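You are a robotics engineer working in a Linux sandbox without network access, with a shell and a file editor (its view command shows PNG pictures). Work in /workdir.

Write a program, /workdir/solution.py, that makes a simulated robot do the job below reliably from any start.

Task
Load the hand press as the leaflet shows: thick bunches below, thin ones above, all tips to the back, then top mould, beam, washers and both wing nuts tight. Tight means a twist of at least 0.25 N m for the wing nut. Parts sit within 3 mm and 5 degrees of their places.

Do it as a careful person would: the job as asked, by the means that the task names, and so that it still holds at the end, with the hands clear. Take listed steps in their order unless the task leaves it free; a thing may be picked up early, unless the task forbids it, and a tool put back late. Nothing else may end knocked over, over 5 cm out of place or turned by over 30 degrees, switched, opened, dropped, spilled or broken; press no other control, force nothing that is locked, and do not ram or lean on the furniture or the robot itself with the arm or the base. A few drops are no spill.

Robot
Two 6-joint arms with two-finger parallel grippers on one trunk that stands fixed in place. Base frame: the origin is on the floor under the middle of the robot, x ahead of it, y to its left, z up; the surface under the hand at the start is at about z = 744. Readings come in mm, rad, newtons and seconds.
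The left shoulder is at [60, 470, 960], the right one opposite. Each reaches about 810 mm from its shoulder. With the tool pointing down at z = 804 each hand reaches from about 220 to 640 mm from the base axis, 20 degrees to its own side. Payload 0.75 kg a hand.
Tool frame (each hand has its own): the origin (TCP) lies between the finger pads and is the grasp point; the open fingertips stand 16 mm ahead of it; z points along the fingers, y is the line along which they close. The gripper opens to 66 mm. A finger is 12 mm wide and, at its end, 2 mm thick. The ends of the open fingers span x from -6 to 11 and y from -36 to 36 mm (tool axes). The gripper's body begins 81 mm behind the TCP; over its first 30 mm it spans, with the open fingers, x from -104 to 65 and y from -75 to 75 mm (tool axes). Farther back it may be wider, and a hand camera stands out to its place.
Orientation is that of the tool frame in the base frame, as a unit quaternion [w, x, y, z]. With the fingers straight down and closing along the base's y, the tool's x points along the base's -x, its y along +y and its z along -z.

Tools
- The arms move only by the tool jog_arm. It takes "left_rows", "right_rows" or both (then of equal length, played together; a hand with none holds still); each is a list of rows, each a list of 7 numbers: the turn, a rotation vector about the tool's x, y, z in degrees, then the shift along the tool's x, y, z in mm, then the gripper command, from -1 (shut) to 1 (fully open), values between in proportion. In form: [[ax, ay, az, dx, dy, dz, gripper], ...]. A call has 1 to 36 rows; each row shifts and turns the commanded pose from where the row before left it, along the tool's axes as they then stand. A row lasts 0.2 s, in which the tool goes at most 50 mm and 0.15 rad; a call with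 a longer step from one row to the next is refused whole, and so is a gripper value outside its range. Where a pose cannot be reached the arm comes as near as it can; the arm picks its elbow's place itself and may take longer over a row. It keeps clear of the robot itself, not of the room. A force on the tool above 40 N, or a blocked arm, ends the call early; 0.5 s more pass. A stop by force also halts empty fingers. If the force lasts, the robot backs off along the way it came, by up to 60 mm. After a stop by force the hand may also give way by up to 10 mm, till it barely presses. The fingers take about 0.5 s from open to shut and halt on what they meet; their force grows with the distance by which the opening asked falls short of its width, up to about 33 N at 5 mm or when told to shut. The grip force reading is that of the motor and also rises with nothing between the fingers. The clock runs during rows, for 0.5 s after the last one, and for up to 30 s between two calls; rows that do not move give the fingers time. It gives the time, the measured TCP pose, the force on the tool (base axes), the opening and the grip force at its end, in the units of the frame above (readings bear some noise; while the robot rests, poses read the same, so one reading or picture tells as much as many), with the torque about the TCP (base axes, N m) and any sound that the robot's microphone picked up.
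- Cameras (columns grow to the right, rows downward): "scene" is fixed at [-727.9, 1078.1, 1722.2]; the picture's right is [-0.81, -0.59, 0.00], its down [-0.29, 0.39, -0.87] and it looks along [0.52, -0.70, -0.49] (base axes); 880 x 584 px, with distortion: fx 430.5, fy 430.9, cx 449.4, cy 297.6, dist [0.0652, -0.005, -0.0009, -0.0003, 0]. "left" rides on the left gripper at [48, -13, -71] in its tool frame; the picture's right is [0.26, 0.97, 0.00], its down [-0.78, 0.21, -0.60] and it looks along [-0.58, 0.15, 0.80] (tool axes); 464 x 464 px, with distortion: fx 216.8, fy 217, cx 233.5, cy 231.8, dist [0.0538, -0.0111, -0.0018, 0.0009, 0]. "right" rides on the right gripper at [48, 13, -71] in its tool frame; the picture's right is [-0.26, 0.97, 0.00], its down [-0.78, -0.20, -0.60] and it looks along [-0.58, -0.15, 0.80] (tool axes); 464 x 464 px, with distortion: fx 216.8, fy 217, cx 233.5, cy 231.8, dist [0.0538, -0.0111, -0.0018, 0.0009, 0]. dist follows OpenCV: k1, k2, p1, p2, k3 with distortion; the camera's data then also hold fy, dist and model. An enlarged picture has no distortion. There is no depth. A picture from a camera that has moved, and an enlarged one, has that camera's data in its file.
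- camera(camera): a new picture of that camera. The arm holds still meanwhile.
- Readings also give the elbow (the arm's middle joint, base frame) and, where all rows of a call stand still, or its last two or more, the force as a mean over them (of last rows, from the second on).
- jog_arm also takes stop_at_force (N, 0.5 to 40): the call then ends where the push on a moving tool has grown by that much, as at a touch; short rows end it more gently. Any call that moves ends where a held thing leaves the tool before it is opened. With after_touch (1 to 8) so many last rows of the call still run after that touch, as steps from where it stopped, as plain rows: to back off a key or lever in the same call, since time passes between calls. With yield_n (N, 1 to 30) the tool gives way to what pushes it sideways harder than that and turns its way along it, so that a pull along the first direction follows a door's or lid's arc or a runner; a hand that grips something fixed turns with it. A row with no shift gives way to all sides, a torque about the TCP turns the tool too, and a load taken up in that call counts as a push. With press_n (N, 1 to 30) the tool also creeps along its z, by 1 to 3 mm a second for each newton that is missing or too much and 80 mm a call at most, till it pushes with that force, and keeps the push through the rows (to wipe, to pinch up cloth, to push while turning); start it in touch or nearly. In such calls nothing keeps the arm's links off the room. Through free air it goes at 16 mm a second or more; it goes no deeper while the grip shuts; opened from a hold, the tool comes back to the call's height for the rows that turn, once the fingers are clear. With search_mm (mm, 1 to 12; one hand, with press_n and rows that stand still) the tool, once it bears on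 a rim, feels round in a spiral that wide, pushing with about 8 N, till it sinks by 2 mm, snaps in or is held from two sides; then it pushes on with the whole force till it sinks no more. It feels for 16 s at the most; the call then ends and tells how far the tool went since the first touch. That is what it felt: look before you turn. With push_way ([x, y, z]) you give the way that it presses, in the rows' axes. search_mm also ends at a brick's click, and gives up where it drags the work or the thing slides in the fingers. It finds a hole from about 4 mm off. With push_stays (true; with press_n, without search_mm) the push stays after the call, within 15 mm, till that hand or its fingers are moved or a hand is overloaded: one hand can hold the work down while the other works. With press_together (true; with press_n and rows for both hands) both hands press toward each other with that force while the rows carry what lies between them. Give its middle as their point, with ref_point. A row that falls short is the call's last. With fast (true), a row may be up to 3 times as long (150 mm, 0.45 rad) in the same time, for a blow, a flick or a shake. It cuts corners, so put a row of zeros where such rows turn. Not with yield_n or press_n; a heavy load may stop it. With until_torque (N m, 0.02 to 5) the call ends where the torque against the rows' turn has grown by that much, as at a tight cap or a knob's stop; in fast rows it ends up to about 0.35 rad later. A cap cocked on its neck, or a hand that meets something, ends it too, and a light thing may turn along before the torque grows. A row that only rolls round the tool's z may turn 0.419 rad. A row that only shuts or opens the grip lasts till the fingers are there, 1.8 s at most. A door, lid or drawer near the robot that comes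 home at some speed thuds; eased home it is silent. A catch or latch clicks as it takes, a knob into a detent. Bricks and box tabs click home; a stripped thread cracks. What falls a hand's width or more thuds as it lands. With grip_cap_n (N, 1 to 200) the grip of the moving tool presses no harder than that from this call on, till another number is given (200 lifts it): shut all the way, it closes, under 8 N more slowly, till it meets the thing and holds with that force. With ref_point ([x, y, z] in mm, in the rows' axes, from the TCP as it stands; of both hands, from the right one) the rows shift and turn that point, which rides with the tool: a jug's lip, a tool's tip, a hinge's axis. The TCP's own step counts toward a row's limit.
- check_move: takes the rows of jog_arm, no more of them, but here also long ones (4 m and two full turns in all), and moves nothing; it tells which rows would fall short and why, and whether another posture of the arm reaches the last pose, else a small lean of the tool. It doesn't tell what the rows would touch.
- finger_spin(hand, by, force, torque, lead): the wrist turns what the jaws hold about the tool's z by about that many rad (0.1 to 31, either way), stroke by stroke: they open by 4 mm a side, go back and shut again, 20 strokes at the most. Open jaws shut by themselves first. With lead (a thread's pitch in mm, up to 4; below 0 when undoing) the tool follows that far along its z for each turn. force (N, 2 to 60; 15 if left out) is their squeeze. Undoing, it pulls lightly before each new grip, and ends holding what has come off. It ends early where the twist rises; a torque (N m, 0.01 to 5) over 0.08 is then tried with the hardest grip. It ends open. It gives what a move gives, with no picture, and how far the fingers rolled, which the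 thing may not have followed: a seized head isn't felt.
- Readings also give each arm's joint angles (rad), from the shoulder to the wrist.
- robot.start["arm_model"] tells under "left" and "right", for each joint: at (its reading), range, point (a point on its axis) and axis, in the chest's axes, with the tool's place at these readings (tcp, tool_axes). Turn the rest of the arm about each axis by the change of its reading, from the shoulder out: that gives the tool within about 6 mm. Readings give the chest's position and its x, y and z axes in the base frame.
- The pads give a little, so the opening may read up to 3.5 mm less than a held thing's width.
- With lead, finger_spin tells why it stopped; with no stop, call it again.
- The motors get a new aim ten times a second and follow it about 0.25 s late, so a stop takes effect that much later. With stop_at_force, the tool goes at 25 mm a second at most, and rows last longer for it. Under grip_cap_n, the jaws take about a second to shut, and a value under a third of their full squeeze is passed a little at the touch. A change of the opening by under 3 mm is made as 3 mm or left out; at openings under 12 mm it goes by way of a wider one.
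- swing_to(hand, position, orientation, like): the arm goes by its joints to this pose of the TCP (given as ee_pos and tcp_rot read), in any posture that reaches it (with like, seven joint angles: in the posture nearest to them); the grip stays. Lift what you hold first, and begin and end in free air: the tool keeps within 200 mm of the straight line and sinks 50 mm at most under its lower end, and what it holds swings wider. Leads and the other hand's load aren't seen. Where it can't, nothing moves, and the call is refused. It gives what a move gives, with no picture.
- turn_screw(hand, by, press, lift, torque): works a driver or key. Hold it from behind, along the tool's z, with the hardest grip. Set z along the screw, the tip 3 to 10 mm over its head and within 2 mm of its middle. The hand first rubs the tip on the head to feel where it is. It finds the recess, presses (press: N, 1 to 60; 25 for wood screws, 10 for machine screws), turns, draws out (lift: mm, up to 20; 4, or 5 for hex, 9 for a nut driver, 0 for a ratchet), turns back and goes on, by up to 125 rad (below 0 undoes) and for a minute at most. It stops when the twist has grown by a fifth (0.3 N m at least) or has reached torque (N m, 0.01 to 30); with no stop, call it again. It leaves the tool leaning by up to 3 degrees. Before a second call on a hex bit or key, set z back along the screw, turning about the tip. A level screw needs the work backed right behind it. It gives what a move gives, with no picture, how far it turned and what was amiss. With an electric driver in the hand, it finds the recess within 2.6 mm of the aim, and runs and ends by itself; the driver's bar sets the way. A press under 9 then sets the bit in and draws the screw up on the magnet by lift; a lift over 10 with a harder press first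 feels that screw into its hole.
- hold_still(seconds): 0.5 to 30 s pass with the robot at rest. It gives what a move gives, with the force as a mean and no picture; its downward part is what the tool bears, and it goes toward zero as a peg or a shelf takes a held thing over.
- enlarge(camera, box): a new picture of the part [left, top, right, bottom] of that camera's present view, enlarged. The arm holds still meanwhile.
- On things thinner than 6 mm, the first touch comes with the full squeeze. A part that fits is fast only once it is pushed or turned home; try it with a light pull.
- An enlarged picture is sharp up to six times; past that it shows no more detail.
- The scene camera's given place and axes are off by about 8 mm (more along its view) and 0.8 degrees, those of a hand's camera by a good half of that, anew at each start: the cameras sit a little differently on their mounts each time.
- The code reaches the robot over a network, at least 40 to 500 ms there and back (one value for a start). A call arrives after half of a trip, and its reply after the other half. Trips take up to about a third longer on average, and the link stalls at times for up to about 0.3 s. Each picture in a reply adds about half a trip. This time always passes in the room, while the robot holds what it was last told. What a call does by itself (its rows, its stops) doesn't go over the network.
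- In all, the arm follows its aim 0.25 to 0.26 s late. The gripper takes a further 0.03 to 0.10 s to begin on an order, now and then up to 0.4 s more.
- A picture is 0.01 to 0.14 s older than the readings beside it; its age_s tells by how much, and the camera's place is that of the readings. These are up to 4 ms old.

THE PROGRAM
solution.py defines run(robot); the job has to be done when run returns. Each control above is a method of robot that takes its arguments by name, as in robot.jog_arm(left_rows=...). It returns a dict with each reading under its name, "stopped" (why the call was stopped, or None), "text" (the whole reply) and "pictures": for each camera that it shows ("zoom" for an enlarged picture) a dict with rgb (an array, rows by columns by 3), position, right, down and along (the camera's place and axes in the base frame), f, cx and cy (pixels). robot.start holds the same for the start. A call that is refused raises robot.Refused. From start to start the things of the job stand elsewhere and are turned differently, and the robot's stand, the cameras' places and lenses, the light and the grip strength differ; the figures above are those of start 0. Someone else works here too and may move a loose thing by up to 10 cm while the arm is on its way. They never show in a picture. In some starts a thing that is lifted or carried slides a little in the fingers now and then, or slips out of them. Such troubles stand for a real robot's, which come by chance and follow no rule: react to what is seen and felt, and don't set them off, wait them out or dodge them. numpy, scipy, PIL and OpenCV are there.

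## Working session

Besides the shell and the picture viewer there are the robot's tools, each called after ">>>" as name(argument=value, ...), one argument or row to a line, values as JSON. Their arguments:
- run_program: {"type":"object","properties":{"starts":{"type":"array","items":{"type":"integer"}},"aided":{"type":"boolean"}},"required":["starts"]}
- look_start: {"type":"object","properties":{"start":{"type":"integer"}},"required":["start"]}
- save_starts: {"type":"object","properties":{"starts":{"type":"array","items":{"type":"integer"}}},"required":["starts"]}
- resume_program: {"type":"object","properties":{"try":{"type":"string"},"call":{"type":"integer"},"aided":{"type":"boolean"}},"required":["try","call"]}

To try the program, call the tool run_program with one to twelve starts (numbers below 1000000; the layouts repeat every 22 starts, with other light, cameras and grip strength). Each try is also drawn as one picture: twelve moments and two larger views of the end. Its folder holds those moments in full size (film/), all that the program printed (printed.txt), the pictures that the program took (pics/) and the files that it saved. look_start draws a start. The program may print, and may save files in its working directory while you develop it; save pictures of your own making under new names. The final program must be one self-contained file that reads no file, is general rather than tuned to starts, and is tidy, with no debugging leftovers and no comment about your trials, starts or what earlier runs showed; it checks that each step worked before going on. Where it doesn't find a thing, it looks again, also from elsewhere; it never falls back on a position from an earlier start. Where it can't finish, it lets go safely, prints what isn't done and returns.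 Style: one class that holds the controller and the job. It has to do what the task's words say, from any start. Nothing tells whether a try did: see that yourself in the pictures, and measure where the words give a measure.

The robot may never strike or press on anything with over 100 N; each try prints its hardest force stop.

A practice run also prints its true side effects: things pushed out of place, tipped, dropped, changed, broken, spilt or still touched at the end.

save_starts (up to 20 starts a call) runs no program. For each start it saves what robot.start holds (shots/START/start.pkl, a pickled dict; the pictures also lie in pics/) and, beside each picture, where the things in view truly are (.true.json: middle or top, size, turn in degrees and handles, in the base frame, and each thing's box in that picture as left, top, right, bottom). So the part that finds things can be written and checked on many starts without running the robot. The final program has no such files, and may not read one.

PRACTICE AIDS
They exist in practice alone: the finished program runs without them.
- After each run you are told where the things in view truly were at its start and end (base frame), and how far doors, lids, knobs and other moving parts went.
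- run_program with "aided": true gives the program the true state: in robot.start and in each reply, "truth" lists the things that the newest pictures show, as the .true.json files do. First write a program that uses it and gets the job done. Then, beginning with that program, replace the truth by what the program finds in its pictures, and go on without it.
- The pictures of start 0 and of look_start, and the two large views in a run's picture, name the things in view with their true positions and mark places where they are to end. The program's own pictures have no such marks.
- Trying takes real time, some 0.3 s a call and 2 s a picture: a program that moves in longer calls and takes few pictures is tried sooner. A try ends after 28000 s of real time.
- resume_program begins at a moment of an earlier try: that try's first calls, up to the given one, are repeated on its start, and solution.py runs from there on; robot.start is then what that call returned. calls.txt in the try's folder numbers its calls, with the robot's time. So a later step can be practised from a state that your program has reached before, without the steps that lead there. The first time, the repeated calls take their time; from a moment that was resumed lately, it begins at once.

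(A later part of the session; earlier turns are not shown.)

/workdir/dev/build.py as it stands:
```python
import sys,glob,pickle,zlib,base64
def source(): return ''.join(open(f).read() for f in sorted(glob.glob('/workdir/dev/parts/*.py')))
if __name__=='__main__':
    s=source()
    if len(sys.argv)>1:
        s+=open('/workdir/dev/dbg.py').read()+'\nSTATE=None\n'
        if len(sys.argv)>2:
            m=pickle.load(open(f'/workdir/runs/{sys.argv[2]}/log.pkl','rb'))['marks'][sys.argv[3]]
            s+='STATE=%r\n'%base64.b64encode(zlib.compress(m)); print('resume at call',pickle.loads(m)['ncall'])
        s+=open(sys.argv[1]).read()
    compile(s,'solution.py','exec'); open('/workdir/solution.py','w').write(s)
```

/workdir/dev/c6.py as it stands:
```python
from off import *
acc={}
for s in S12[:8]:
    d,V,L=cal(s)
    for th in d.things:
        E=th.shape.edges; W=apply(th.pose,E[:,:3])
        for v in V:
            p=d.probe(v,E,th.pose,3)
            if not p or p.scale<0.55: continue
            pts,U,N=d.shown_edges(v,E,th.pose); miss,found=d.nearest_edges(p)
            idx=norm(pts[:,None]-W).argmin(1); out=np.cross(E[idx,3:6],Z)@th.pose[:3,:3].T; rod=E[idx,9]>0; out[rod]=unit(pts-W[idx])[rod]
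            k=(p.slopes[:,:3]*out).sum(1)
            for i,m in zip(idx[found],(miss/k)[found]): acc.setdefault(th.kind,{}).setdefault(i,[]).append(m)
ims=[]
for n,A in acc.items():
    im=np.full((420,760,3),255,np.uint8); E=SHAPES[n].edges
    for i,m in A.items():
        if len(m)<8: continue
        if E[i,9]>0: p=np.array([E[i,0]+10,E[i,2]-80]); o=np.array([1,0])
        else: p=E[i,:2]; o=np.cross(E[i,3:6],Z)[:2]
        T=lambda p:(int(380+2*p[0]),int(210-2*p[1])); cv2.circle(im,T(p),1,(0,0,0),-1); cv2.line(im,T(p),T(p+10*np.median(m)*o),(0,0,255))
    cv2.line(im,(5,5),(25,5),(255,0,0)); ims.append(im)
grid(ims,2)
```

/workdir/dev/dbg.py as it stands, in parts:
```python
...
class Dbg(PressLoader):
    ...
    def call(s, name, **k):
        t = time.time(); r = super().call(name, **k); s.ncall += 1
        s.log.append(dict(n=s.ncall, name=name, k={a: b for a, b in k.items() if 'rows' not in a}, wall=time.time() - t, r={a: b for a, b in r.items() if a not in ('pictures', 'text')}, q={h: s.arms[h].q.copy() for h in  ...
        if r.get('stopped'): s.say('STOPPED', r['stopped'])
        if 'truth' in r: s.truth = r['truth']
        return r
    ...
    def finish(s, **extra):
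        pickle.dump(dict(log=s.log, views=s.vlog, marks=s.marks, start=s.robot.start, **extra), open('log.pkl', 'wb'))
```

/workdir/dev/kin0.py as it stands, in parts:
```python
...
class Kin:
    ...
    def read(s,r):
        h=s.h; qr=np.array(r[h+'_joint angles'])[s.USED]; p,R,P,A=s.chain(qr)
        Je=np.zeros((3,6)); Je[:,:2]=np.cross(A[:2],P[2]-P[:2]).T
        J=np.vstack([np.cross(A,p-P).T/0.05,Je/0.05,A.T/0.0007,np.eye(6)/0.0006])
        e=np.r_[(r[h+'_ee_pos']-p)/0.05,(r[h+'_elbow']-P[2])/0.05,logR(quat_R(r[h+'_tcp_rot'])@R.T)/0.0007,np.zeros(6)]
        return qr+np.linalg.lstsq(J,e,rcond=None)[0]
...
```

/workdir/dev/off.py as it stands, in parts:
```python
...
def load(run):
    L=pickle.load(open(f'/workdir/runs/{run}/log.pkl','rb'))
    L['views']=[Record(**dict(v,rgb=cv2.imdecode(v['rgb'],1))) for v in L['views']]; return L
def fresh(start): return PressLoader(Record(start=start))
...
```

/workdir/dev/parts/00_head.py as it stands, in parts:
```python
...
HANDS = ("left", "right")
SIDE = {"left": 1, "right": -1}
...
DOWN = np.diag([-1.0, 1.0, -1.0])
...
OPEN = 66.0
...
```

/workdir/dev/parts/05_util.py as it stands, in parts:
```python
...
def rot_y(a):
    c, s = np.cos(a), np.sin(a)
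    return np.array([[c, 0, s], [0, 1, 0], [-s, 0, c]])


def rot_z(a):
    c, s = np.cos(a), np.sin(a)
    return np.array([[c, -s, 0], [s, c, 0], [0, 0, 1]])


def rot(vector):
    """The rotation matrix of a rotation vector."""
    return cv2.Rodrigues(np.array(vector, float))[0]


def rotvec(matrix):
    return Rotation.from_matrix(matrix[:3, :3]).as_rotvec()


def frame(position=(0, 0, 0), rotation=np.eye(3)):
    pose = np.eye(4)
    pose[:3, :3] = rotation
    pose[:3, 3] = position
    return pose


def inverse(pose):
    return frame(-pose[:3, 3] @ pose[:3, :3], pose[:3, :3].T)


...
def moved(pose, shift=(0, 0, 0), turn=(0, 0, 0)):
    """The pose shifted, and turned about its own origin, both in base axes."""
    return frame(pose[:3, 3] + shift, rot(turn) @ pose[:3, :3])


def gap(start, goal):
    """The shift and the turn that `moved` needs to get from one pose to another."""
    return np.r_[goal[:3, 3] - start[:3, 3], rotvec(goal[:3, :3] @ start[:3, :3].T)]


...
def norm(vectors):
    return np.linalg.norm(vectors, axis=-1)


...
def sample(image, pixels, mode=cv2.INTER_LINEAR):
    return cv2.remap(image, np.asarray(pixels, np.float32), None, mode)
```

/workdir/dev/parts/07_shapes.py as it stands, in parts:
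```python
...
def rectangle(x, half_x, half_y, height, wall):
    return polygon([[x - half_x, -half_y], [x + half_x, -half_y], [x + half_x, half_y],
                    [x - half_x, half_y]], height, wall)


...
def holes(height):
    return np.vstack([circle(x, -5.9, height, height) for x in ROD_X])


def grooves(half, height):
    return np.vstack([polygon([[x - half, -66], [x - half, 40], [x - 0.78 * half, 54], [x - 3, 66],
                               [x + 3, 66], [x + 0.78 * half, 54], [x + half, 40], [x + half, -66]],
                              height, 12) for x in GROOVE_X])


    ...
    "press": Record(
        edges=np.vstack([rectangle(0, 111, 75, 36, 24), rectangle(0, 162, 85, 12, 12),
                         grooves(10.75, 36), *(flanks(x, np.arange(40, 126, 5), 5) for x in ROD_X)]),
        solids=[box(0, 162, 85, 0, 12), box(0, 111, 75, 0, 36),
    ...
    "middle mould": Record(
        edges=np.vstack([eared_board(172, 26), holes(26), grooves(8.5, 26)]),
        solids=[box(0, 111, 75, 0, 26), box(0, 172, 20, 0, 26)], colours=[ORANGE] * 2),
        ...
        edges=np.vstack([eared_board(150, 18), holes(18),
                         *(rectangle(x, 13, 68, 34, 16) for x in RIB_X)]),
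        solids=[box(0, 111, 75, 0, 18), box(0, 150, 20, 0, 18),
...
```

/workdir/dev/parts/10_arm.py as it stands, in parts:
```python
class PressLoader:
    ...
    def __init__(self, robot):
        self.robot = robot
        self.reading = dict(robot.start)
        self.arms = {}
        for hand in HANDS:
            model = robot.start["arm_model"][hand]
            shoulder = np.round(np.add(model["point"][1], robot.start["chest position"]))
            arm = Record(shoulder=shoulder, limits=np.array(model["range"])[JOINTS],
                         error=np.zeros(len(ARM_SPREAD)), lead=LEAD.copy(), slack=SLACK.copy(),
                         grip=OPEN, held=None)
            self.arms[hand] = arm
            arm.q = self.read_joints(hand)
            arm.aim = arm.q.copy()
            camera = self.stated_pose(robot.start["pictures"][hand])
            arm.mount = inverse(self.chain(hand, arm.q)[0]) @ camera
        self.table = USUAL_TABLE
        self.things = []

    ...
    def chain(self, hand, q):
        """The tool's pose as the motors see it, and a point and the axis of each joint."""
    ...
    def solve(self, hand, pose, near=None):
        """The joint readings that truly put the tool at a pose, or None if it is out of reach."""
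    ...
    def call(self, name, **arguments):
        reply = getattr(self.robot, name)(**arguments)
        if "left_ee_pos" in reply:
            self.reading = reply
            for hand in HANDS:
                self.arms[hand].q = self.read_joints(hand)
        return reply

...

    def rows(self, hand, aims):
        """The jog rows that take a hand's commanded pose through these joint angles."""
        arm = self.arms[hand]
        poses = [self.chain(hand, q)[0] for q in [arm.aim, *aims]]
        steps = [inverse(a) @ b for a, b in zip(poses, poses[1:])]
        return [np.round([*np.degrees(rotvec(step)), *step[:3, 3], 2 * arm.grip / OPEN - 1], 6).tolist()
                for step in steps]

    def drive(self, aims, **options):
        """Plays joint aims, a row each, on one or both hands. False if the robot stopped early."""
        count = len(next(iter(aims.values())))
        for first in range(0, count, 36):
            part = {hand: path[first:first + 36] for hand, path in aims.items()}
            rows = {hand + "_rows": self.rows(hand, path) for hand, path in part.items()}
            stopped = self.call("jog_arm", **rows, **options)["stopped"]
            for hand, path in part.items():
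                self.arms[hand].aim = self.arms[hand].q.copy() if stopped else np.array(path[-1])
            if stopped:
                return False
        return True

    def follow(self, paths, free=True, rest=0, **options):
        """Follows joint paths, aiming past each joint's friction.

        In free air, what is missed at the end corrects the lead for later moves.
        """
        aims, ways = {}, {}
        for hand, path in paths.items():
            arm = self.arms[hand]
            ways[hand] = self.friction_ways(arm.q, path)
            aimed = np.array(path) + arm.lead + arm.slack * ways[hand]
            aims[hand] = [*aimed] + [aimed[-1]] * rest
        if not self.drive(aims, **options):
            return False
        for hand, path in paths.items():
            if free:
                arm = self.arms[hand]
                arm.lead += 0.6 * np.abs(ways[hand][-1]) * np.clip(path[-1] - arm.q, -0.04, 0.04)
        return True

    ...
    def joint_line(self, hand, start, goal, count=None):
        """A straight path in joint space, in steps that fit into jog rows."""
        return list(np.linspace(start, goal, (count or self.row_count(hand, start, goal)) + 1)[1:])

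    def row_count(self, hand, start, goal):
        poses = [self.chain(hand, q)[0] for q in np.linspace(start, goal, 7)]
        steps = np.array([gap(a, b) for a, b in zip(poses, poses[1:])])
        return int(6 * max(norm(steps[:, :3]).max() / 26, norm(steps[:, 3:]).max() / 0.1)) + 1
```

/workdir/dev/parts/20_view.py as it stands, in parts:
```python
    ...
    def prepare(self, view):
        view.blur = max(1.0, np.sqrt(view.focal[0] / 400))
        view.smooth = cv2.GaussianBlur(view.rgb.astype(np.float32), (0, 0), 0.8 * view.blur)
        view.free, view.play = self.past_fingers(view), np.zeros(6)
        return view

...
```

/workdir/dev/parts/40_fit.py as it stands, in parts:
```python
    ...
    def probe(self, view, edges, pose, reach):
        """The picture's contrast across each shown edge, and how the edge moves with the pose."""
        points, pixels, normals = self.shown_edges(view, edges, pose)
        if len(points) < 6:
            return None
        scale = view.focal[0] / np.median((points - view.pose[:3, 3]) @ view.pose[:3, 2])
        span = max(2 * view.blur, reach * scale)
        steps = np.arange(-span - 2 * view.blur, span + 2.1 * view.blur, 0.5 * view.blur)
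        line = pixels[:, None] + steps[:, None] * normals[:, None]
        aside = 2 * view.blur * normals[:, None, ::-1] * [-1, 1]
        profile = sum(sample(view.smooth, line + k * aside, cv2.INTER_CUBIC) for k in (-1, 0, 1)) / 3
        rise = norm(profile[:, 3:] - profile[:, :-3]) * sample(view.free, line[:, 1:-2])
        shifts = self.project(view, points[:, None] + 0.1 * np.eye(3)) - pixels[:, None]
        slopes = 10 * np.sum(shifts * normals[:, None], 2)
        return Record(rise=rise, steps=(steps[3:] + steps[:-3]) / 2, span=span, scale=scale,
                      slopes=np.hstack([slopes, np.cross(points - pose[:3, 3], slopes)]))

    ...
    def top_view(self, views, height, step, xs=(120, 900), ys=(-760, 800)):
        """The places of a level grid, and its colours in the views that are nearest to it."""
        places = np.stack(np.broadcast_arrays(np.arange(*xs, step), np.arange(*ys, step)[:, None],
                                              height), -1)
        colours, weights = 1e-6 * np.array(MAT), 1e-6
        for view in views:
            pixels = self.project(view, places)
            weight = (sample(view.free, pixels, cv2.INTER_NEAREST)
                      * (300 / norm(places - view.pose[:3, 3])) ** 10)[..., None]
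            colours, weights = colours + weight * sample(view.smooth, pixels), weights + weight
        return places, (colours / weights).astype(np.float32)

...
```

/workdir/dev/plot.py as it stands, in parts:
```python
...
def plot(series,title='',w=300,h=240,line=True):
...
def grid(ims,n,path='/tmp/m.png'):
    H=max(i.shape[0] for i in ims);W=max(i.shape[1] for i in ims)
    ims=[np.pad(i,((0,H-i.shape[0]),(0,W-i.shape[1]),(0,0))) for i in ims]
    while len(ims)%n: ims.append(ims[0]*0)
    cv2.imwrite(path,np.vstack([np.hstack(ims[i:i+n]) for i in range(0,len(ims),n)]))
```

View /tmp/m.png

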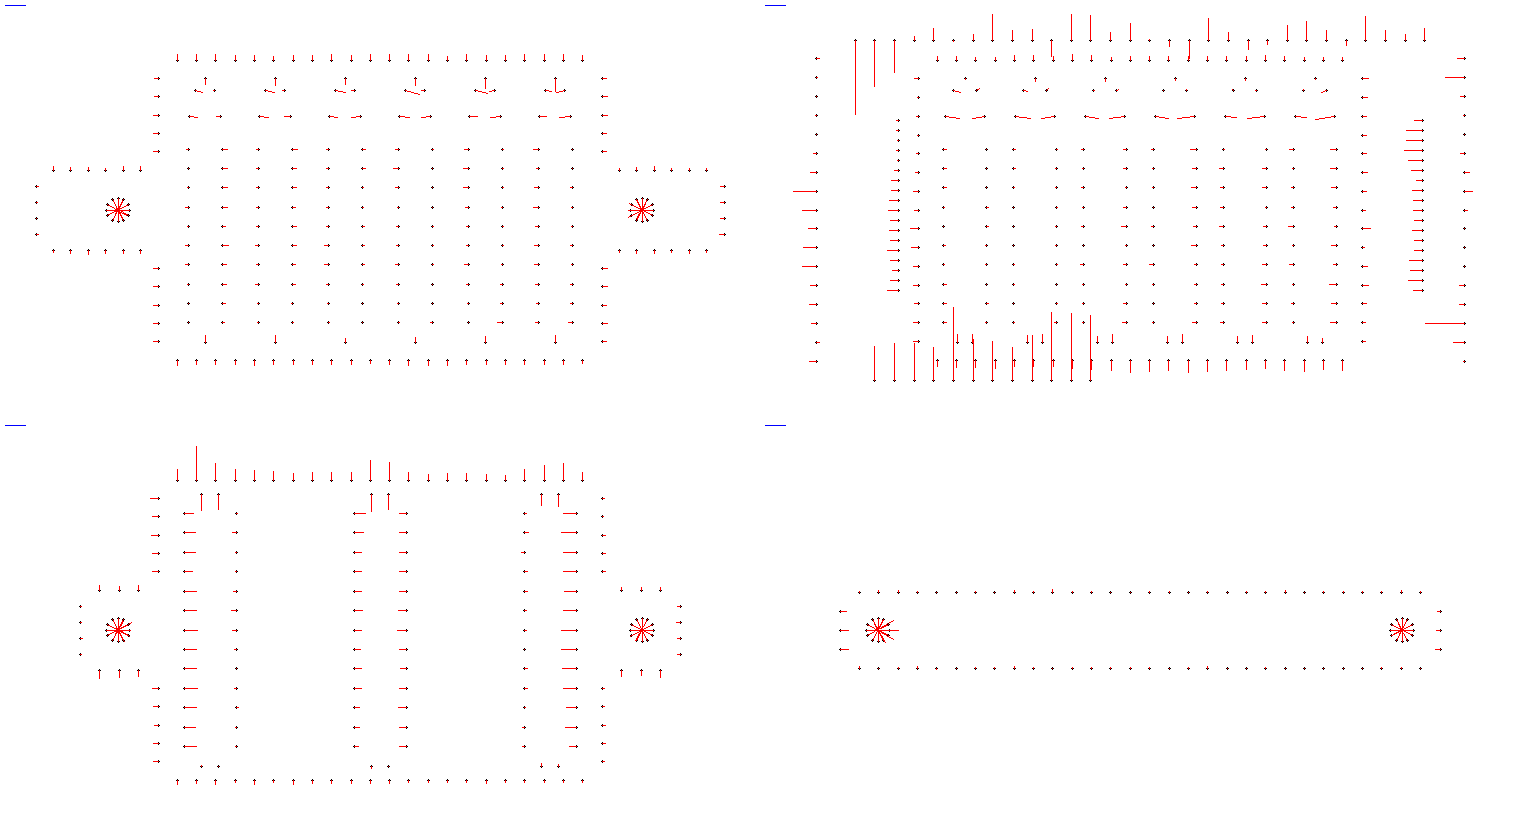

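```bash
cd /workdir/dev; python3 - <<'E'
p='parts/07_shapes.py'; s=open(p).read()
s=s.replace("rectangle(0, 111, 75, 36, 24), rectangle(0, 162, 85, 12, 12),\n                         grooves(10.75, 36), ","rectangle(0, 111, 75, 36, 24), grooves(10.75, 36),\n                         ")
s=s.replace("half, 40]","half, 43]").replace("0.78 * half, 54","0.86 * half, 52")
open(p,'w').write(s)
p='parts/20_view.py'; s=open(p).read()
s=s.replace("        view.smooth = cv2.GaussianBlur(view.rgb.astype(np.float32), (0, 0), 0.8 * view.blur)\n","        view.light = cv2.GaussianBlur((view.rgb / np.float32(255)) ** 2.2, (0, 0), 0.8 * view.blur)\n")
open(p,'w').write(s)
p='parts/40_fit.py'; s=open(p).read()
s=s.replace("sum(sample(view.smooth, line","sum(sample(view.light, line").replace("sample(view.smooth, pixels)","sample(view.rgb, pixels)")
s=s.replace("        rise = norm(profile[:, 3:]","        profile *= 116 * (np.abs(profile).mean(1, keepdims=True) + 0.01) ** -0.55\n        rise = norm(profile[:, 3:]")
open(p,'w').write(s)
E
sed -i 's/smooth/light/' dbg.py c1.py; python3 c1.py; python3 c6.py
```

```text
2 730.8 [-0.1 -1.3 -0.3  9.8  0.1  0.1 -0.8  9.2 -0.1  0.4 -3.4  9.2 -0.4  6.7  0.1 10. ] 0.31 8
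3 747.0 [ 0.  -1.3 -0.5  9.9 -0.1 -0.7 -1.2  9.2 -0.1 -1.  -0.7  9.5 -0.4  4.2 -1.2 10. ] 0.3 8
4 736.0 [ 0.  -1.2 -0.2 10.  -0.1  0.1 -0.4  9.4  0.2 -0.3 -2.9  9.3 -0.5  2.7 -2.8  9.8] 0.32 8
5 733.2 [ 0.  -1.2 -0.3  9.9 -0.  -0.3 -0.5  9.3 -0.1 -0.9 -3.8  9.2 -0.4  1.7 -0.  10. ] 0.3 8
11 748.4 [-0.1 -0.5 -0.4  9.9 -0.   0.5 -1.3  9.3  0.1 -0.7 -1.   9.5 -0.4  0.2  0.5 10. ] 0.34 8
12 734.8 [ 0.  -1.   0.1  9.9  0.   0.2 -0.9  9.2 -0.  -1.  -0.5  9.5 -0.3  7.4 -2.9  9.9] 0.37 8
0 744.9 [-0.  -2.7  0.1  9.8  0.   0.4 -1.1  9.2 -0.1 -1.3 -2.6  9.2 -0.3  7.8  0.2 10. ] 0.33 8
[4.51 1.66 1.27 0.56 0.66 7.85 0.2  0.38 0.37 0.46 0.45 7.83 3.23 2.57 2.5  0.72 1.15]
1 732.1 [ 0.  -1.5 -0.1  9.9 -0.  -0.3 -1.2  9.2 -0.  -2.  -1.6  9.3 -0.6  6.7 -1.7 10. ] 0.37 8
6 734.1 [-0.1  1.   0.2  9.2 -0.  -0.1 -0.7  9.1  0.1 -0.2 -0.3  9.4 -0.5  0.8 -0.9  9.8] 0.41 8
8 737.9 [ 0.1 -2.  -0.6  9.7 -0.1 -0.1 -1.   9.1 -0.  -3.  -3.1  9.3 -0.4  6.9 -2.  10. ] 0.32 8
14 743.7 [ 0.1 -0.7 -0.8  9.8 -0.1 -1.  -0.7  9.3  0.  -0.3 -0.5  9.5 -0.2  5.9 -0.5 10. ] 0.31 8
17 732.0 [-0.1 -1.6 -0.1  9.9  0.  -0.3 -1.1  9.1  0.  -1.5 -1.7  9.3 -0.2  6.7 -1.5  9.9] 0.62 8
```

View /tmp/m.png

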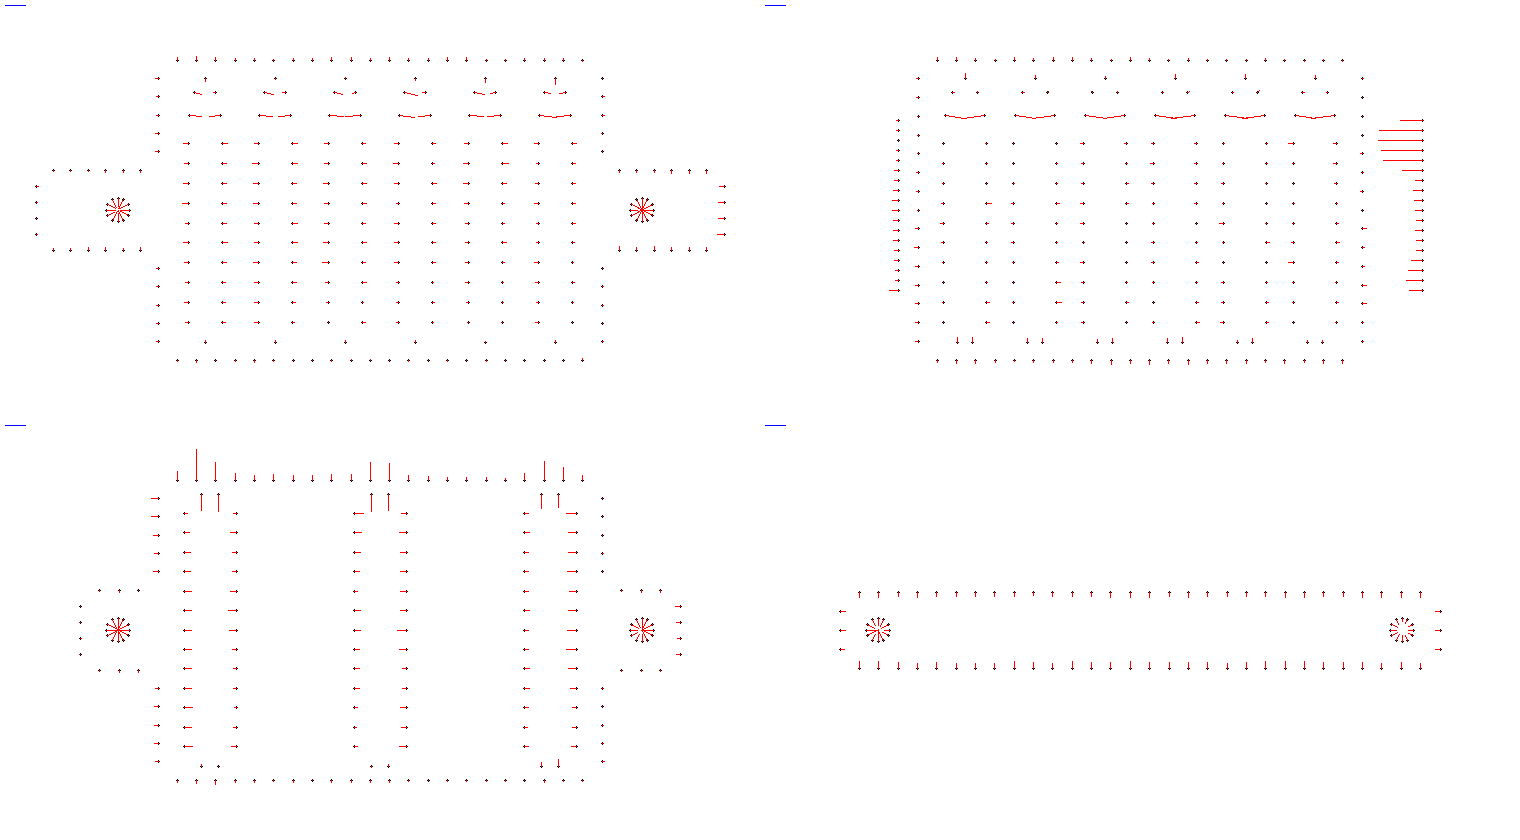

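```bash
cd /workdir/dev; sed -i 's/\*\* 2.2, (0, 0)/** 2, (0, 0)/' parts/20_view.py; sed -i 's/116 \* (np.abs(profile).mean(1, keepdims=True) + 0.01) \*\* -0.55/128 \/ np.sqrt(np.abs(profile).mean(1, keepdims=True) + 0.01)/' parts/40_fit.py; sed -i 's/circle(x, -5.9/circle(x, -5.5/; s/rectangle(x, 13, 68/rectangle(x, 12.7, 67.5/; s/grooves(8.5/grooves(8.7/' parts/07_shapes.py
cat > t2.py <<'E'
def run(robot):
    d=Dbg(robot); tr=[]
    goal={h:d.solve(h,frame([600,200*SIDE[h],1000],rot_y(-0.6)@DOWN)) for h in HANDS}
    n=max(d.row_count(h,d.arms[h].q,goal[h]) for h in goal)
    d.follow({h:d.joint_line(h,d.arms[h].q,goal[h],n) for h in goal},rest=2)
    Zr=[0,0,0,0,0,0,1]
    def go(tag,rows,**k):
        d.call('jog_arm',left_rows=rows,right_rows=[list(np.array(r)*[-1,1,-1,1,-1,1,1.]) for r in rows],**k); tr.append((tag,d.arms['left'].q.copy(),d.arms['right'].q.copy()))
    go('pre',[[0,0,0,0,10,0,1],Zr,Zr])
    for i in range(14): go('a',[[0,0,0,0,2,0,1],Zr,Zr])
    for i in range(14): go('b',[[0,0,0,0,2,0,1]])
    for i in range(14): go('c',[[0,0,0,0,.3,0,1],Zr,Zr])
    for i in range(14): go('d',[[0,0,0,0,.25,0,1]]*8+[Zr])
    for i in range(10): go('e',[[0,0,0,0,.001,0,1],Zr])
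    for i in range(10): go('f',[[0,0,0.5,0,0,0,1],Zr])
    for i in range(14): go('g',[[0,0,0,0,2,0,1],Zr],stop_at_force=30)
    d.finish(tr=tr)
E
python3 build.py t2.py
```

```text
(no output)
```

>>> run_program(
  starts=[0],
  aided=true,
)

```text
start 0: the program ran to its end; ended at 155 s after 92 calls; force stops 0; side effects: none; picture: runs/007_start0/film.png
truly, at the start (base frame, mm): middle mould middle [436.0, 110.0, 757.0], turned -85.0 degrees; top mould middle [639.0, 539.0, 761.0], turned 154.0 degrees; press beam middle [425.0, 524.0, 754.0], turned -84.0 degrees; thick bunch middle [613.0, -118.0, 762.0], turned 4.0 degrees; thick bunch middle [616.0, -154.0, 762.0], turned 4.0 degrees; thick bunch middle [517.0, -421.0, 754.0], turned -53.0 degrees; thick bunch middle [631.0, -416.0, 754.0], turned -88.0 degrees; thick bunch middle [708.0, -216.0, 759.0], turned -28.0 degrees; thick bunch middle [734.0, -312.0, 758.0], turned 2.0 degrees; thin bunch middle [643.0, -55.0, 752.0], turned 3.0 degrees; thin bunch middle [436.0, -166.0, 760.0], turned 4.0 degrees; thin bunch middle [332.0, -258.0, 752.0], turned -92.0 degrees; thin bunch middle [441.0, -238.0, 760.0], turned -176.0 degrees; thin bunch middle [390.0, -428.0, 752.0], turned -83.0 degrees; thin bunch middle [445.0, -310.0, 760.0], turned 4.0 degrees; press washer middle [358.0, 411.0, 761.0], turned -86.0 degrees
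truly, at the end (base frame, mm): middle mould middle [436.0, 110.0, 757.0], turned -85.0 degrees; top mould middle [639.0, 539.0, 761.0], turned 154.0 degrees; press beam middle [425.0, 524.0, 754.0], turned -84.0 degrees; thick bunch middle [613.0, -118.0, 762.0], turned 4.0 degrees; thick bunch middle [616.0, -154.0, 762.0], turned 4.0 degrees; thick bunch middle [517.0, -421.0, 754.0], turned -53.0 degrees; thick bunch middle [631.0, -416.0, 754.0], turned -88.0 degrees; thick bunch middle [708.0, -216.0, 759.0], turned -28.0 degrees; thick bunch middle [734.0, -312.0, 758.0], turned 2.0 degrees; thin bunch middle [643.0, -55.0, 752.0], turned 3.0 degrees; thin bunch middle [436.0, -166.0, 760.0], turned 4.0 degrees; thin bunch middle [332.0, -258.0, 752.0], turned -92.0 degrees; thin bunch middle [441.0, -238.0, 760.0], turned -176.0 degrees; thin bunch middle [390.0, -428.0, 752.0], turned -83.0 degrees; thin bunch middle [445.0, -310.0, 760.0], turned 4.0 degrees; press washer middle [358.0, 411.0, 761.0], turned -86.0 degrees
```

```bash
cd /workdir/dev; cat > a9.py <<'E'
from off import *
L=load('007_start0'); d=fresh(L['start']); tr=L['tr']
for k,h in enumerate(HANDS):
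    P=np.array([d.chain(h,t[1+k])[0][:3,3] for t in tr]); D=np.diff(P,axis=0); tags=np.array([t[0] for t in tr[1:]])
    for g in 'abcdefg': print(h[0],g,(D[tags==g,1]*SIDE[h]).round(1),D[tags==g].std(0))
E
python3 a9.py
```

```text
l a [0.7 2.9 2.1 1.7 2.8 1.  1.9 2.6 0.9 2.6 1.5 2.7 3.  1.3] [0.41 0.78 1.06]
l b [1.6 2.9 0.8 2.  1.5 3.4 1.8 1.8 3.  1.3 1.2 2.7 1.8 1.2] [0.23 0.74 0.39]
l c [1.  0.  0.6 0.3 0.  0.1 0.  1.3 0.5 0.  0.  0.7 0.  0.5] [0.24 0.41 0.28]
l d [2.1 1.2 2.3 0.5 1.6 1.6 1.7 1.  2.3 2.1 1.  2.1 1.  3. ] [0.56 0.66 0.51]
l e [ 0.  0.  0.  0.  0.  0.  0.  0. -0.  0.] [0.02 0.   0.  ]
l f [-0.2  0.   0.   0.  -0.   0.  -0.  -0.   0.  -0. ] [0.12 0.06 0.23]
l g [0.4 2.8 2.7 1.5 2.1 1.6 3.  1.5 1.  2.3 2.1 1.7 2.6 2.4] [0.42 0.7  0.48]
r a [-0.   2.7  1.4  0.7  3.4  1.7  2.4  1.3  1.9  2.2  1.5  1.5  2.1  1.9] [0.37 0.81 0.76]
r b [1.8 2.3 1.8 2.  1.5 2.6 2.3 2.3 1.  3.  1.8 1.8 2.1 2.6] [0.45 0.5  0.44]
r c [ 0.3 -0.  -0.   0.9 -0.  -0.   0.4  0.4 -0.   0.4  0.5 -0.   0.4  0.7] [0.16 0.28 0.1 ]
r d [1.3 2.  1.4 1.5 1.1 1.8 1.3 2.8 1.1 0.9 2.3 1.1 2.8 1.2] [0.39 0.6  0.61]
r e [-0. -0. -0. -0. -0. -0. -0. -0. -0. -0.] [0. 0. 0.]
r f [-0.   0.1  0.   0.   0.1  0.   0.   0.1 -0.1  0.1] [0.03 0.05 0.03]
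r g [1.5 1.9 2.7 2.  1.9 1.7 1.3 2.4 2.6 2.1 0.6 3.  2.1 1.8] [0.53 0.58 0.51]
```

```bash
cd /workdir/dev; cat >> a9.py <<'E'
Q=np.array([t[1] for t in tr])*1000; D=np.diff(Q,axis=0)
for g in 'acf': print(g); print(D[tags==g].T.round(1))
E
python3 a9.py | tail -21
```

```text
a
[[-1.2 -4.6 -4.1 -2.4 -5.2 -1.2 -3.9 -4.9 -1.3 -5.1 -2.3 -4.8 -6.4 -1.4]
 [ 0.5 -0.3 -2.7 -5.5 -6.7 -2.5 -1.9 -6.1 -3.  -4.9 -0.4 -3.6 -5.6 -5. ]
 [ 5.2  7.8  7.4  9.2  9.2  5.1  0.7 10.9  2.4  8.7  1.3  8.   6.4  9. ]
 [ 1.7  0.6  2.9 -0.1  2.  -0.3  1.8  2.8  0.8  3.2 -1.   1.2  4.9 -0.3]
 [-2.4 -2.5 -4.9 -5.  -6.  -1.6 -0.5 -7.1  0.5 -5.8 -0.5 -5.  -4.9 -4.1]
 [-3.7 -3.6 -4.1  0.5 -5.4 -2.6 -2.  -3.5 -3.  -3.8 -1.6 -3.2 -6.  -0.5]]
c
[[-1.1  0.  -1.6 -0.7  0.  -0.1  0.  -2.4 -0.8  0.   0.5 -2.8  0.  -0.7]
 [-0.8  0.   0.1 -0.   0.  -0.   0.  -3.5  0.   0.  -1.5  0.7  0.  -0. ]
 [ 2.4  0.  -0.3  0.2  0.   0.   0.   2.2  0.   0.   2.8 -1.4  0.   0.2]
 [-0.9  0.   0.5  0.9  0.  -0.1  0.   2.4 -0.4  0.  -1.7  5.   0.  -0.2]
 [-0.   0.  -1.1 -0.2  0.   0.1  0.   0.5 -0.   0.  -1.7 -0.6  0.   0.2]
 [-0.6  0.  -1.8 -1.6  0.  -0.   0.  -2.8 -0.1  0.   0.8 -3.   0.  -1.3]]
f
[[-0.3 -0.1 -0.   0.1 -0.  -0.1 -0.1  0.   0.1 -0.2]
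 [-1.6 -0.   0.   0.  -0.1  0.  -0.  -0.1  0.   0. ]
 [ 1.5 -0.  -0.   0.   0.1 -0.2 -0.   0.2 -0.  -0.1]
 [ 0.3  0.4  0.1 -0.5  0.   0.3  0.2 -0.2 -0.5  0.8]
 [-4.7 -0.1  0.   0.1 -0.2  0.3 -0.  -0.4  0.1  0.2]
 [-7.5 -8.  -6.8 -9.5 -8.1 -6.8 -8.8 -9.4 -8.2 -6.8]]
```

```bash
cd /workdir/dev; python3 - <<'E'
p='parts/10_arm.py'; s=open(p).read()
a=s.index("    def rows("); b=s.index("    def follow(")
s=s[:a]+'''    def rows(self, hand, aims):
        """The jog rows that take a hand's commanded pose through these joint angles."""
        arm, rows = self.arms[hand], []
        for aim in aims:
            step = inverse(arm.command) @ self.chain(hand, aim)[0]
            turn, shift = np.degrees(rotvec(step)).round(1), step[:3, 3].round(1)
            arm.command = arm.command @ frame(shift, rot(np.radians(turn)))
            rows.append(np.r_[turn, shift, 2 * arm.grip / OPEN - 1].tolist())
        return rows

    def drive(self, aims, **options):
        """Plays joint aims, a row each, on one or both hands. False if the robot stopped early."""
        for first in range(0, max(map(len, aims.values())), 36):
            rows = {hand + "_rows": self.rows(hand, aims[hand][first:first + 36]) for hand in aims}
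            if self.call("jog_arm", **rows, **options)["stopped"]:
                for hand in aims:
                    self.arms[hand].command = self.chain(hand, self.arms[hand].q)[0]
                return False
        return True

'''+s[b:]
s=s.replace("            arm.aim = arm.q.copy()\n","            arm.command = self.chain(hand, arm.q)[0]\n").replace("inverse(self.chain(hand, arm.q)[0]) @ camera","inverse(arm.command) @ camera")
open(p,'w').write(s)
p='dbg.py'; s=open(p).read(); s=s.replace("for h in HANDS}))","for h in HANDS}, cmd={h: s.arms[h].command.copy() for h in HANDS}))"); open(p,'w').write(s)
E
cat > t2.py <<'E'
def run(robot):
    d=Dbg(robot); tr=[]; rng=np.random.default_rng(0)
    def go(goal,**k):
        n=max(d.row_count(h,d.arms[h].q,goal[h]) for h in goal)+1; q0={h:d.arms[h].q.copy() for h in goal}
        for h in goal: d.arms[h].lead[:]=0; d.arms[h].slack[:]=[.002,.012,.007,.002,.002,.002]
        d.follow({h:d.joint_line(h,d.arms[h].q,goal[h],n) for h in goal},**k)
        for h in goal: tr.append((h,q0[h],goal[h],d.solve(h,d.arms[h].command,d.arms[h].q),d.arms[h].q.copy(),n))
    for i in range(22):
        P={}
        for h in HANDS:
            while 1:
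                p=frame([rng.uniform(300,660),SIDE[h]*rng.uniform(200,550),rng.uniform(930,980)],rot_z(-SIDE[h]*rng.uniform(0,1))@rot_y(-rng.uniform(0,.7))@DOWN@rot_z(rng.uniform(-2,2)))
                if all(d.solve(h,moved(p,[0,0,z])) is not None for z in (0,60)): P[h]=p; break
        for z in (60,20,0): go({h:d.solve(h,moved(P[h],[0,0,z])) for h in HANDS},rest=2)
        go({h:d.arms[h].q+rng.choice([-1,1],6)*rng.uniform(.008,.02,6) for h in HANDS},rest=2)
    d.finish(tr=tr)
E
python3 build.py t2.py
```

```text
(no output)
```

>>> run_program(
  starts=[0,4,11],
  aided=true,
)

```text
start 0: the program ran to its end; ended at 258 s after 90 calls; force stops 0; side effects: none; picture: runs/008_start0/film.png
truly, at the start (base frame, mm): middle mould middle [436.0, 110.0, 757.0], turned -85.0 degrees; top mould middle [639.0, 539.0, 761.0], turned 154.0 degrees; press beam middle [425.0, 524.0, 754.0], turned -84.0 degrees; thick bunch middle [613.0, -118.0, 762.0], turned 4.0 degrees; thick bunch middle [616.0, -154.0, 762.0], turned 4.0 degrees; thick bunch middle [517.0, -421.0, 754.0], turned -53.0 degrees; thick bunch middle [631.0, -416.0, 754.0], turned -88.0 degrees; thick bunch middle [708.0, -216.0, 759.0], turned -28.0 degrees; thick bunch middle [734.0, -312.0, 758.0], turned 2.0 degrees; thin bunch middle [643.0, -55.0, 752.0], turned 3.0 degrees; thin bunch middle [436.0, -166.0, 760.0], turned 4.0 degrees; thin bunch middle [332.0, -258.0, 752.0], turned -92.0 degrees; thin bunch middle [441.0, -238.0, 760.0], turned -176.0 degrees; thin bunch middle [390.0, -428.0, 752.0], turned -83.0 degrees; thin bunch middle [445.0, -310.0, 760.0], turned 4.0 degrees; press washer middle [358.0, 411.0, 761.0], turned -86.0 degrees
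truly, at the end (base frame, mm): middle mould middle [436.0, 110.0, 757.0], turned -85.0 degrees; top mould middle [639.0, 539.0, 761.0], turned 154.0 degrees; press beam middle [425.0, 524.0, 754.0], turned -84.0 degrees; thick bunch middle [613.0, -118.0, 762.0], turned 4.0 degrees; thick bunch middle [616.0, -154.0, 762.0], turned 4.0 degrees; thick bunch middle [517.0, -421.0, 754.0], turned -53.0 degrees; thick bunch middle [631.0, -416.0, 754.0], turned -88.0 degrees; thick bunch middle [708.0, -216.0, 759.0], turned -28.0 degrees; thick bunch middle [734.0, -312.0, 758.0], turned 2.0 degrees; thin bunch middle [643.0, -55.0, 752.0], turned 3.0 degrees; thin bunch middle [436.0, -166.0, 760.0], turned 4.0 degrees; thin bunch middle [332.0, -258.0, 752.0], turned -92.0 degrees; thin bunch middle [441.0, -238.0, 760.0], turned -176.0 degrees; thin bunch middle [390.0, -428.0, 752.0], turned -83.0 degrees; thin bunch middle [445.0, -310.0, 760.0], turned 4.0 degrees; press washer middle [358.0, 411.0, 761.0], turned -86.0 degrees

start 4: the program ran to its end; ended at 223 s after 90 calls; force stops 0; side effects: none; picture: runs/008_start4/film.png
truly, at the start (base frame, mm): middle mould middle [345.0, 57.0, 749.0], turned -84.0 degrees; top mould middle [542.0, 510.0, 752.0], turned -84.0 degrees; press beam middle [382.0, 485.0, 745.0], turned -87.0 degrees; thick bunch middle [558.0, -164.0, 754.0], turned 6.0 degrees; thick bunch middle [570.0, -103.0, 746.0], turned 174.0 degrees; thick bunch middle [604.0, -417.0, 746.0], turned -158.0 degrees; thick bunch middle [569.0, -272.0, 754.0], turned 6.0 degrees; thick bunch middle [573.0, -308.0, 754.0], turned 6.0 degrees; thick bunch middle [577.0, -343.0, 754.0], turned -174.0 degrees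; thin bunch middle [393.0, -470.0, 744.0], turned -46.0 degrees; thin bunch middle [364.0, -217.0, 752.0], turned 2.0 degrees; thin bunch middle [365.0, -253.0, 752.0], turned 2.0 degrees; thin bunch middle [366.0, -289.0, 752.0], turned -178.0 degrees; thin bunch middle [394.0, -127.0, 744.0], turned 176.0 degrees; thin bunch middle [368.0, -361.0, 752.0], turned 2.0 degrees; press washer middle [294.0, 384.0, 753.0], turned -85.0 degrees
truly, at the end (base frame, mm): middle mould middle [345.0, 57.0, 749.0], turned -84.0 degrees; top mould middle [542.0, 510.0, 752.0], turned -84.0 degrees; press beam middle [382.0, 485.0, 745.0], turned -87.0 degrees; thick bunch middle [558.0, -164.0, 754.0], turned 6.0 degrees; thick bunch middle [570.0, -103.0, 746.0], turned 174.0 degrees; thick bunch middle [604.0, -417.0, 746.0], turned -158.0 degrees; thick bunch middle [569.0, -272.0, 754.0], turned 6.0 degrees; thick bunch middle [573.0, -308.0, 754.0], turned 6.0 degrees; thick bunch middle [577.0, -343.0, 754.0], turned -174.0 degrees; thin bunch middle [393.0, -470.0, 744.0], turned -46.0 degrees; thin bunch middle [364.0, -217.0, 752.0], turned 2.0 degrees; thin bunch middle [365.0, -253.0, 752.0], turned 2.0 degrees; thin bunch middle [366.0, -289.0, 752.0], turned -178.0 degrees; thin bunch middle [394.0, -127.0, 744.0], turned 176.0 degrees; thin bunch middle [368.0, -361.0, 752.0], turned 2.0 degrees; press washer middle [294.0, 384.0, 753.0], turned -85.0 degrees

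start 11: the program ran to its end; ended at 227 s after 90 calls; force stops 0; side effects: none; picture: runs/008_start11/film.png
truly, at the start (base frame, mm): middle mould middle [343.0, 44.0, 762.0], turned -80.0 degrees; top mould middle [515.0, 431.0, 766.0], turned -90.0 degrees; press beam middle [368.0, 432.0, 759.0], turned -84.0 degrees; thick bunch middle [634.0, -111.0, 764.0], turned -129.0 degrees; thick bunch middle [668.0, -194.0, 767.0], turned 2.0 degrees; thick bunch middle [670.0, -230.0, 767.0], turned -178.0 degrees; thick bunch middle [557.0, -444.0, 759.0], turned -130.0 degrees; thick bunch middle [673.0, -302.0, 767.0], turned 2.0 degrees; thick bunch middle [748.0, -386.0, 764.0], turned 117.0 degrees; thin bunch middle [412.0, -144.0, 757.0], turned -177.0 degrees; thin bunch middle [387.0, -227.0, 765.0], turned 6.0 degrees; thin bunch middle [391.0, -263.0, 765.0], turned 6.0 degrees; thin bunch middle [394.0, -298.0, 765.0], turned -174.0 degrees; thin bunch middle [398.0, -334.0, 765.0], turned 6.0 degrees; thin bunch middle [285.0, -271.0, 757.0], turned 88.0 degrees; press washer middle [290.0, 377.0, 766.0], turned -89.0 degrees
truly, at the end (base frame, mm): middle mould middle [343.0, 44.0, 762.0], turned -80.0 degrees; top mould middle [515.0, 431.0, 766.0], turned -90.0 degrees; press beam middle [368.0, 432.0, 759.0], turned -84.0 degrees; thick bunch middle [634.0, -111.0, 764.0], turned -129.0 degrees; thick bunch middle [668.0, -194.0, 767.0], turned 2.0 degrees; thick bunch middle [670.0, -230.0, 767.0], turned -178.0 degrees; thick bunch middle [557.0, -444.0, 759.0], turned -130.0 degrees; thick bunch middle [673.0, -302.0, 767.0], turned 2.0 degrees; thick bunch middle [748.0, -386.0, 764.0], turned 117.0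 degrees; thin bunch middle [412.0, -144.0, 757.0], turned -177.0 degrees; thin bunch middle [387.0, -227.0, 765.0], turned 6.0 degrees; thin bunch middle [391.0, -263.0, 765.0], turned 6.0 degrees; thin bunch middle [394.0, -298.0, 765.0], turned -174.0 degrees; thin bunch middle [398.0, -334.0, 765.0], turned 6.0 degrees; thin bunch middle [285.0, -271.0, 757.0], turned 88.0 degrees; press washer middle [290.0, 377.0, 766.0], turned -89.0 degrees
```

```bash
cd /workdir/dev; cat > a9.py <<'E'
from off import *
ims=[]
for s in (0,4,11):
  L=load(f'008_start{s}'); d=fresh(L['start'])
  for h in HANDS:
    T=[t for t in L['tr'] if t[0]==h]; q0,g,a,q=[np.array([t[k] for t in T]) for k in (1,2,3,4)]
    y=(a-q)*1000; w=np.sign(q-q0); ok=abs(q-q0)>0.003
    r=np.array([norm((d.chain(h,x)[1][3]-d.arms[h].shoulder)[:2]) for x in q]); r1=(r-500)/100; o=[]
    for j in range(6):
        A=np.c_[np.ones(len(r)),w[:,j],r1,r1*w[:,j]][ok[:,j]]; c=np.linalg.lstsq(A,y[ok[:,j],j],rcond=None)[0]; o.append(np.r_[c[:4 if j in(1,2) else 2],np.std(y[ok[:,j],j]-A@c)].round(1))
        if s==0: ims.append(plot([((r if j in(1,2) else np.arange(len(r)))[m],y[m,j]) for m in (ok[:,j]&(w[:,j]>0),ok[:,j]&(w[:,j]<0))],f'{h} {j}',line=False))
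    print(s,h[0],*o)
grid(ims,6)
E
python3 a9.py
```

```text
0 l [2.3 2.  3.3] [-8.7 13.  -3.7  2.2  3.5] [-1.9  7.5  2.1 -0.2  4.5] [-14.7   0.4   7.9] [-3.6  2.7  4. ] [5.5 2.  6.9]
0 r [3.6 1.4 2.7] [-14.4  13.9  -5.1   2.    3.8] [ 1.1  5.8  4.5 -2.   5.1] [-16.5   1.2   7.1] [-5.3  1.7  4.7] [5.1 2.4 6.4]
4 l [2.1 1.9 3.1] [-10.8  14.1  -3.8   2.5   2.9] [-2.5  8.3  2.1  0.1  3.5] [-11.7   0.    7.7] [-3.4  3.1  3.8] [3.7 2.1 7. ]
4 r [2.7 0.9 2.6] [-12.2  13.6  -4.6   2.3   3.7] [-0.7  5.8  2.6 -0.4  5. ] [-13.8  -0.3   6.3] [-3.6  2.6  4.1] [3.4 2.8 5.5]
11 l [3.1 1.3 3.5] [-8.8 13.2 -3.   2.4  5. ] [-6.3  8.9  1.9  0.2  3.4] [-17.2  -0.1   8.3] [0.5 3.3 5.2] [4.4 1.4 7.3]
11 r [3.7 1.4 2.6] [-14.8  14.6  -5.5   2.5   4.6] [-2.2  6.3  2.2 -0.6  5.4] [-17.4  -0.2   6.2] [-2.3  2.   5.1] [6.1 2.  5.8]
```

View /tmp/m.png

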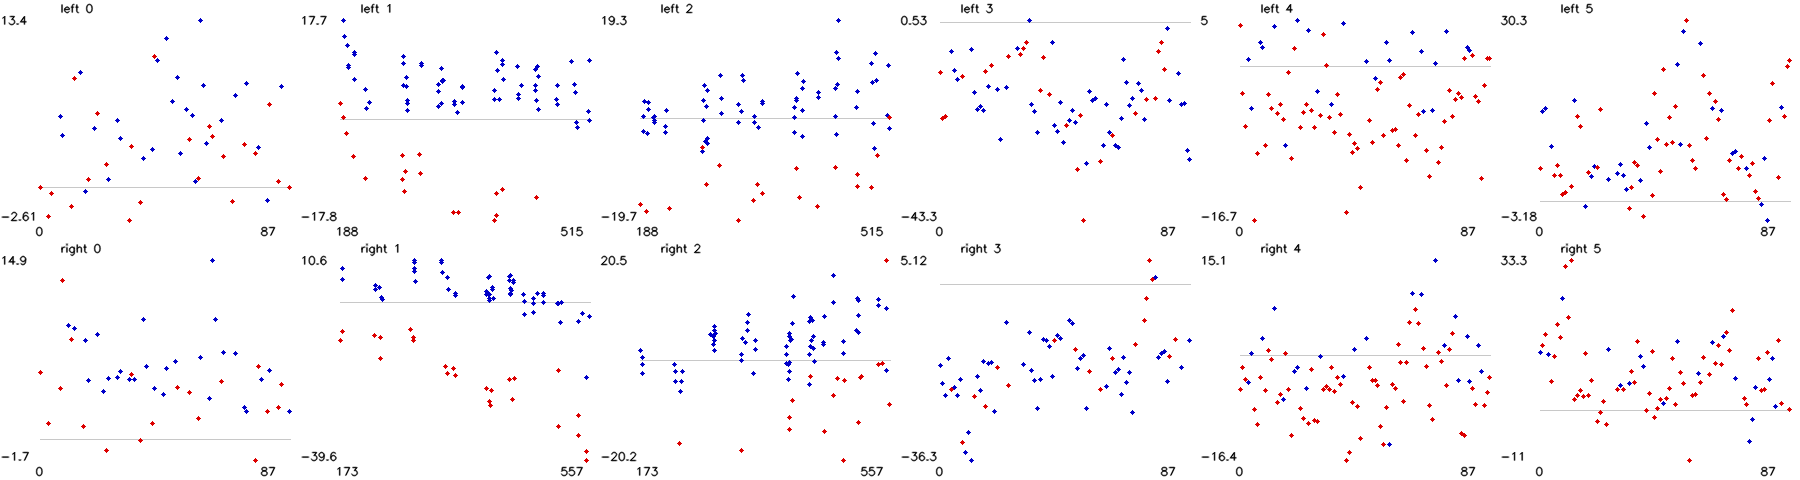

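```bash
cd /workdir/dev; cat > a9.py <<'E'
from off import *
ims=[]
for s in (0,4,11):
  L=load(f'008_start{s}'); d=fresh(L['start'])
  for h in HANDS:
    T=[t for t in L['tr'] if t[0]==h]; G=[];P=[]
    for _,q0,g,a,q,n in T:
        r=(norm((d.chain(h,q)[1][3]-d.arms[h].shoulder)[:2])-500)/100
        b=np.array([2,13.7+2.3*r,7.5,1.5,2.6,2.2])/1000; c=np.array([0,-10-4*r,0,0,0,0])/1000
        G.append(gap(d.chain(h,a)[0],d.chain(h,q+c+b*np.sign(q-q0))[0])*[1,1,1,1e3,1e3,1e3]); P.append(q)
    G=np.array(G); print(s,h[0],G.mean(0),G.std(0),np.diff(G,axis=0)[1::4].std(0)/1.41)
    if s==0: ims+=[plot([(np.arange(88)[k::4],G[k::4,j]) for k in range(4)],f'{h} {j}',line=False) for j in range(6)]
grid(ims,6)
E
python3 a9.py
```

```text
0 l [ -1.6   -0.69  -1.63 -12.71   6.39   0.45] [0.98 1.03 3.07 6.26 5.84 2.55] [0.46 0.83 1.29 2.13 2.86 2.22]
0 r [-0.9   0.63 -2.23 13.59  6.61 -0.27] [0.83 1.13 2.69 5.83 5.63 2.99] [0.53 0.95 1.57 2.04 3.6  2.93]
4 l [ -1.51  -0.57  -2.3  -11.45   7.3    0.93] [0.74 1.12 2.91 6.44 5.78 3.25] [0.47 1.1  1.4  2.42 3.91 2.92]
4 r [-1.13  0.68 -1.99 11.53  5.87 -0.34] [0.78 1.16 2.04 5.27 5.35 3.06] [0.35 0.95 1.84 1.56 3.83 2.61]
11 l [ -1.8   -0.9   -2.96 -17.53   7.65   0.28] [0.66 1.11 3.05 5.83 5.63 2.92] [0.43 0.65 2.34 2.26 4.3  2.78]
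11 r [-1.07  0.89 -2.75 14.78  7.06 -0.68] [0.89 1.23 3.09 5.51 5.8  2.89] [0.57 0.95 2.99 1.87 5.54 2.71]
```

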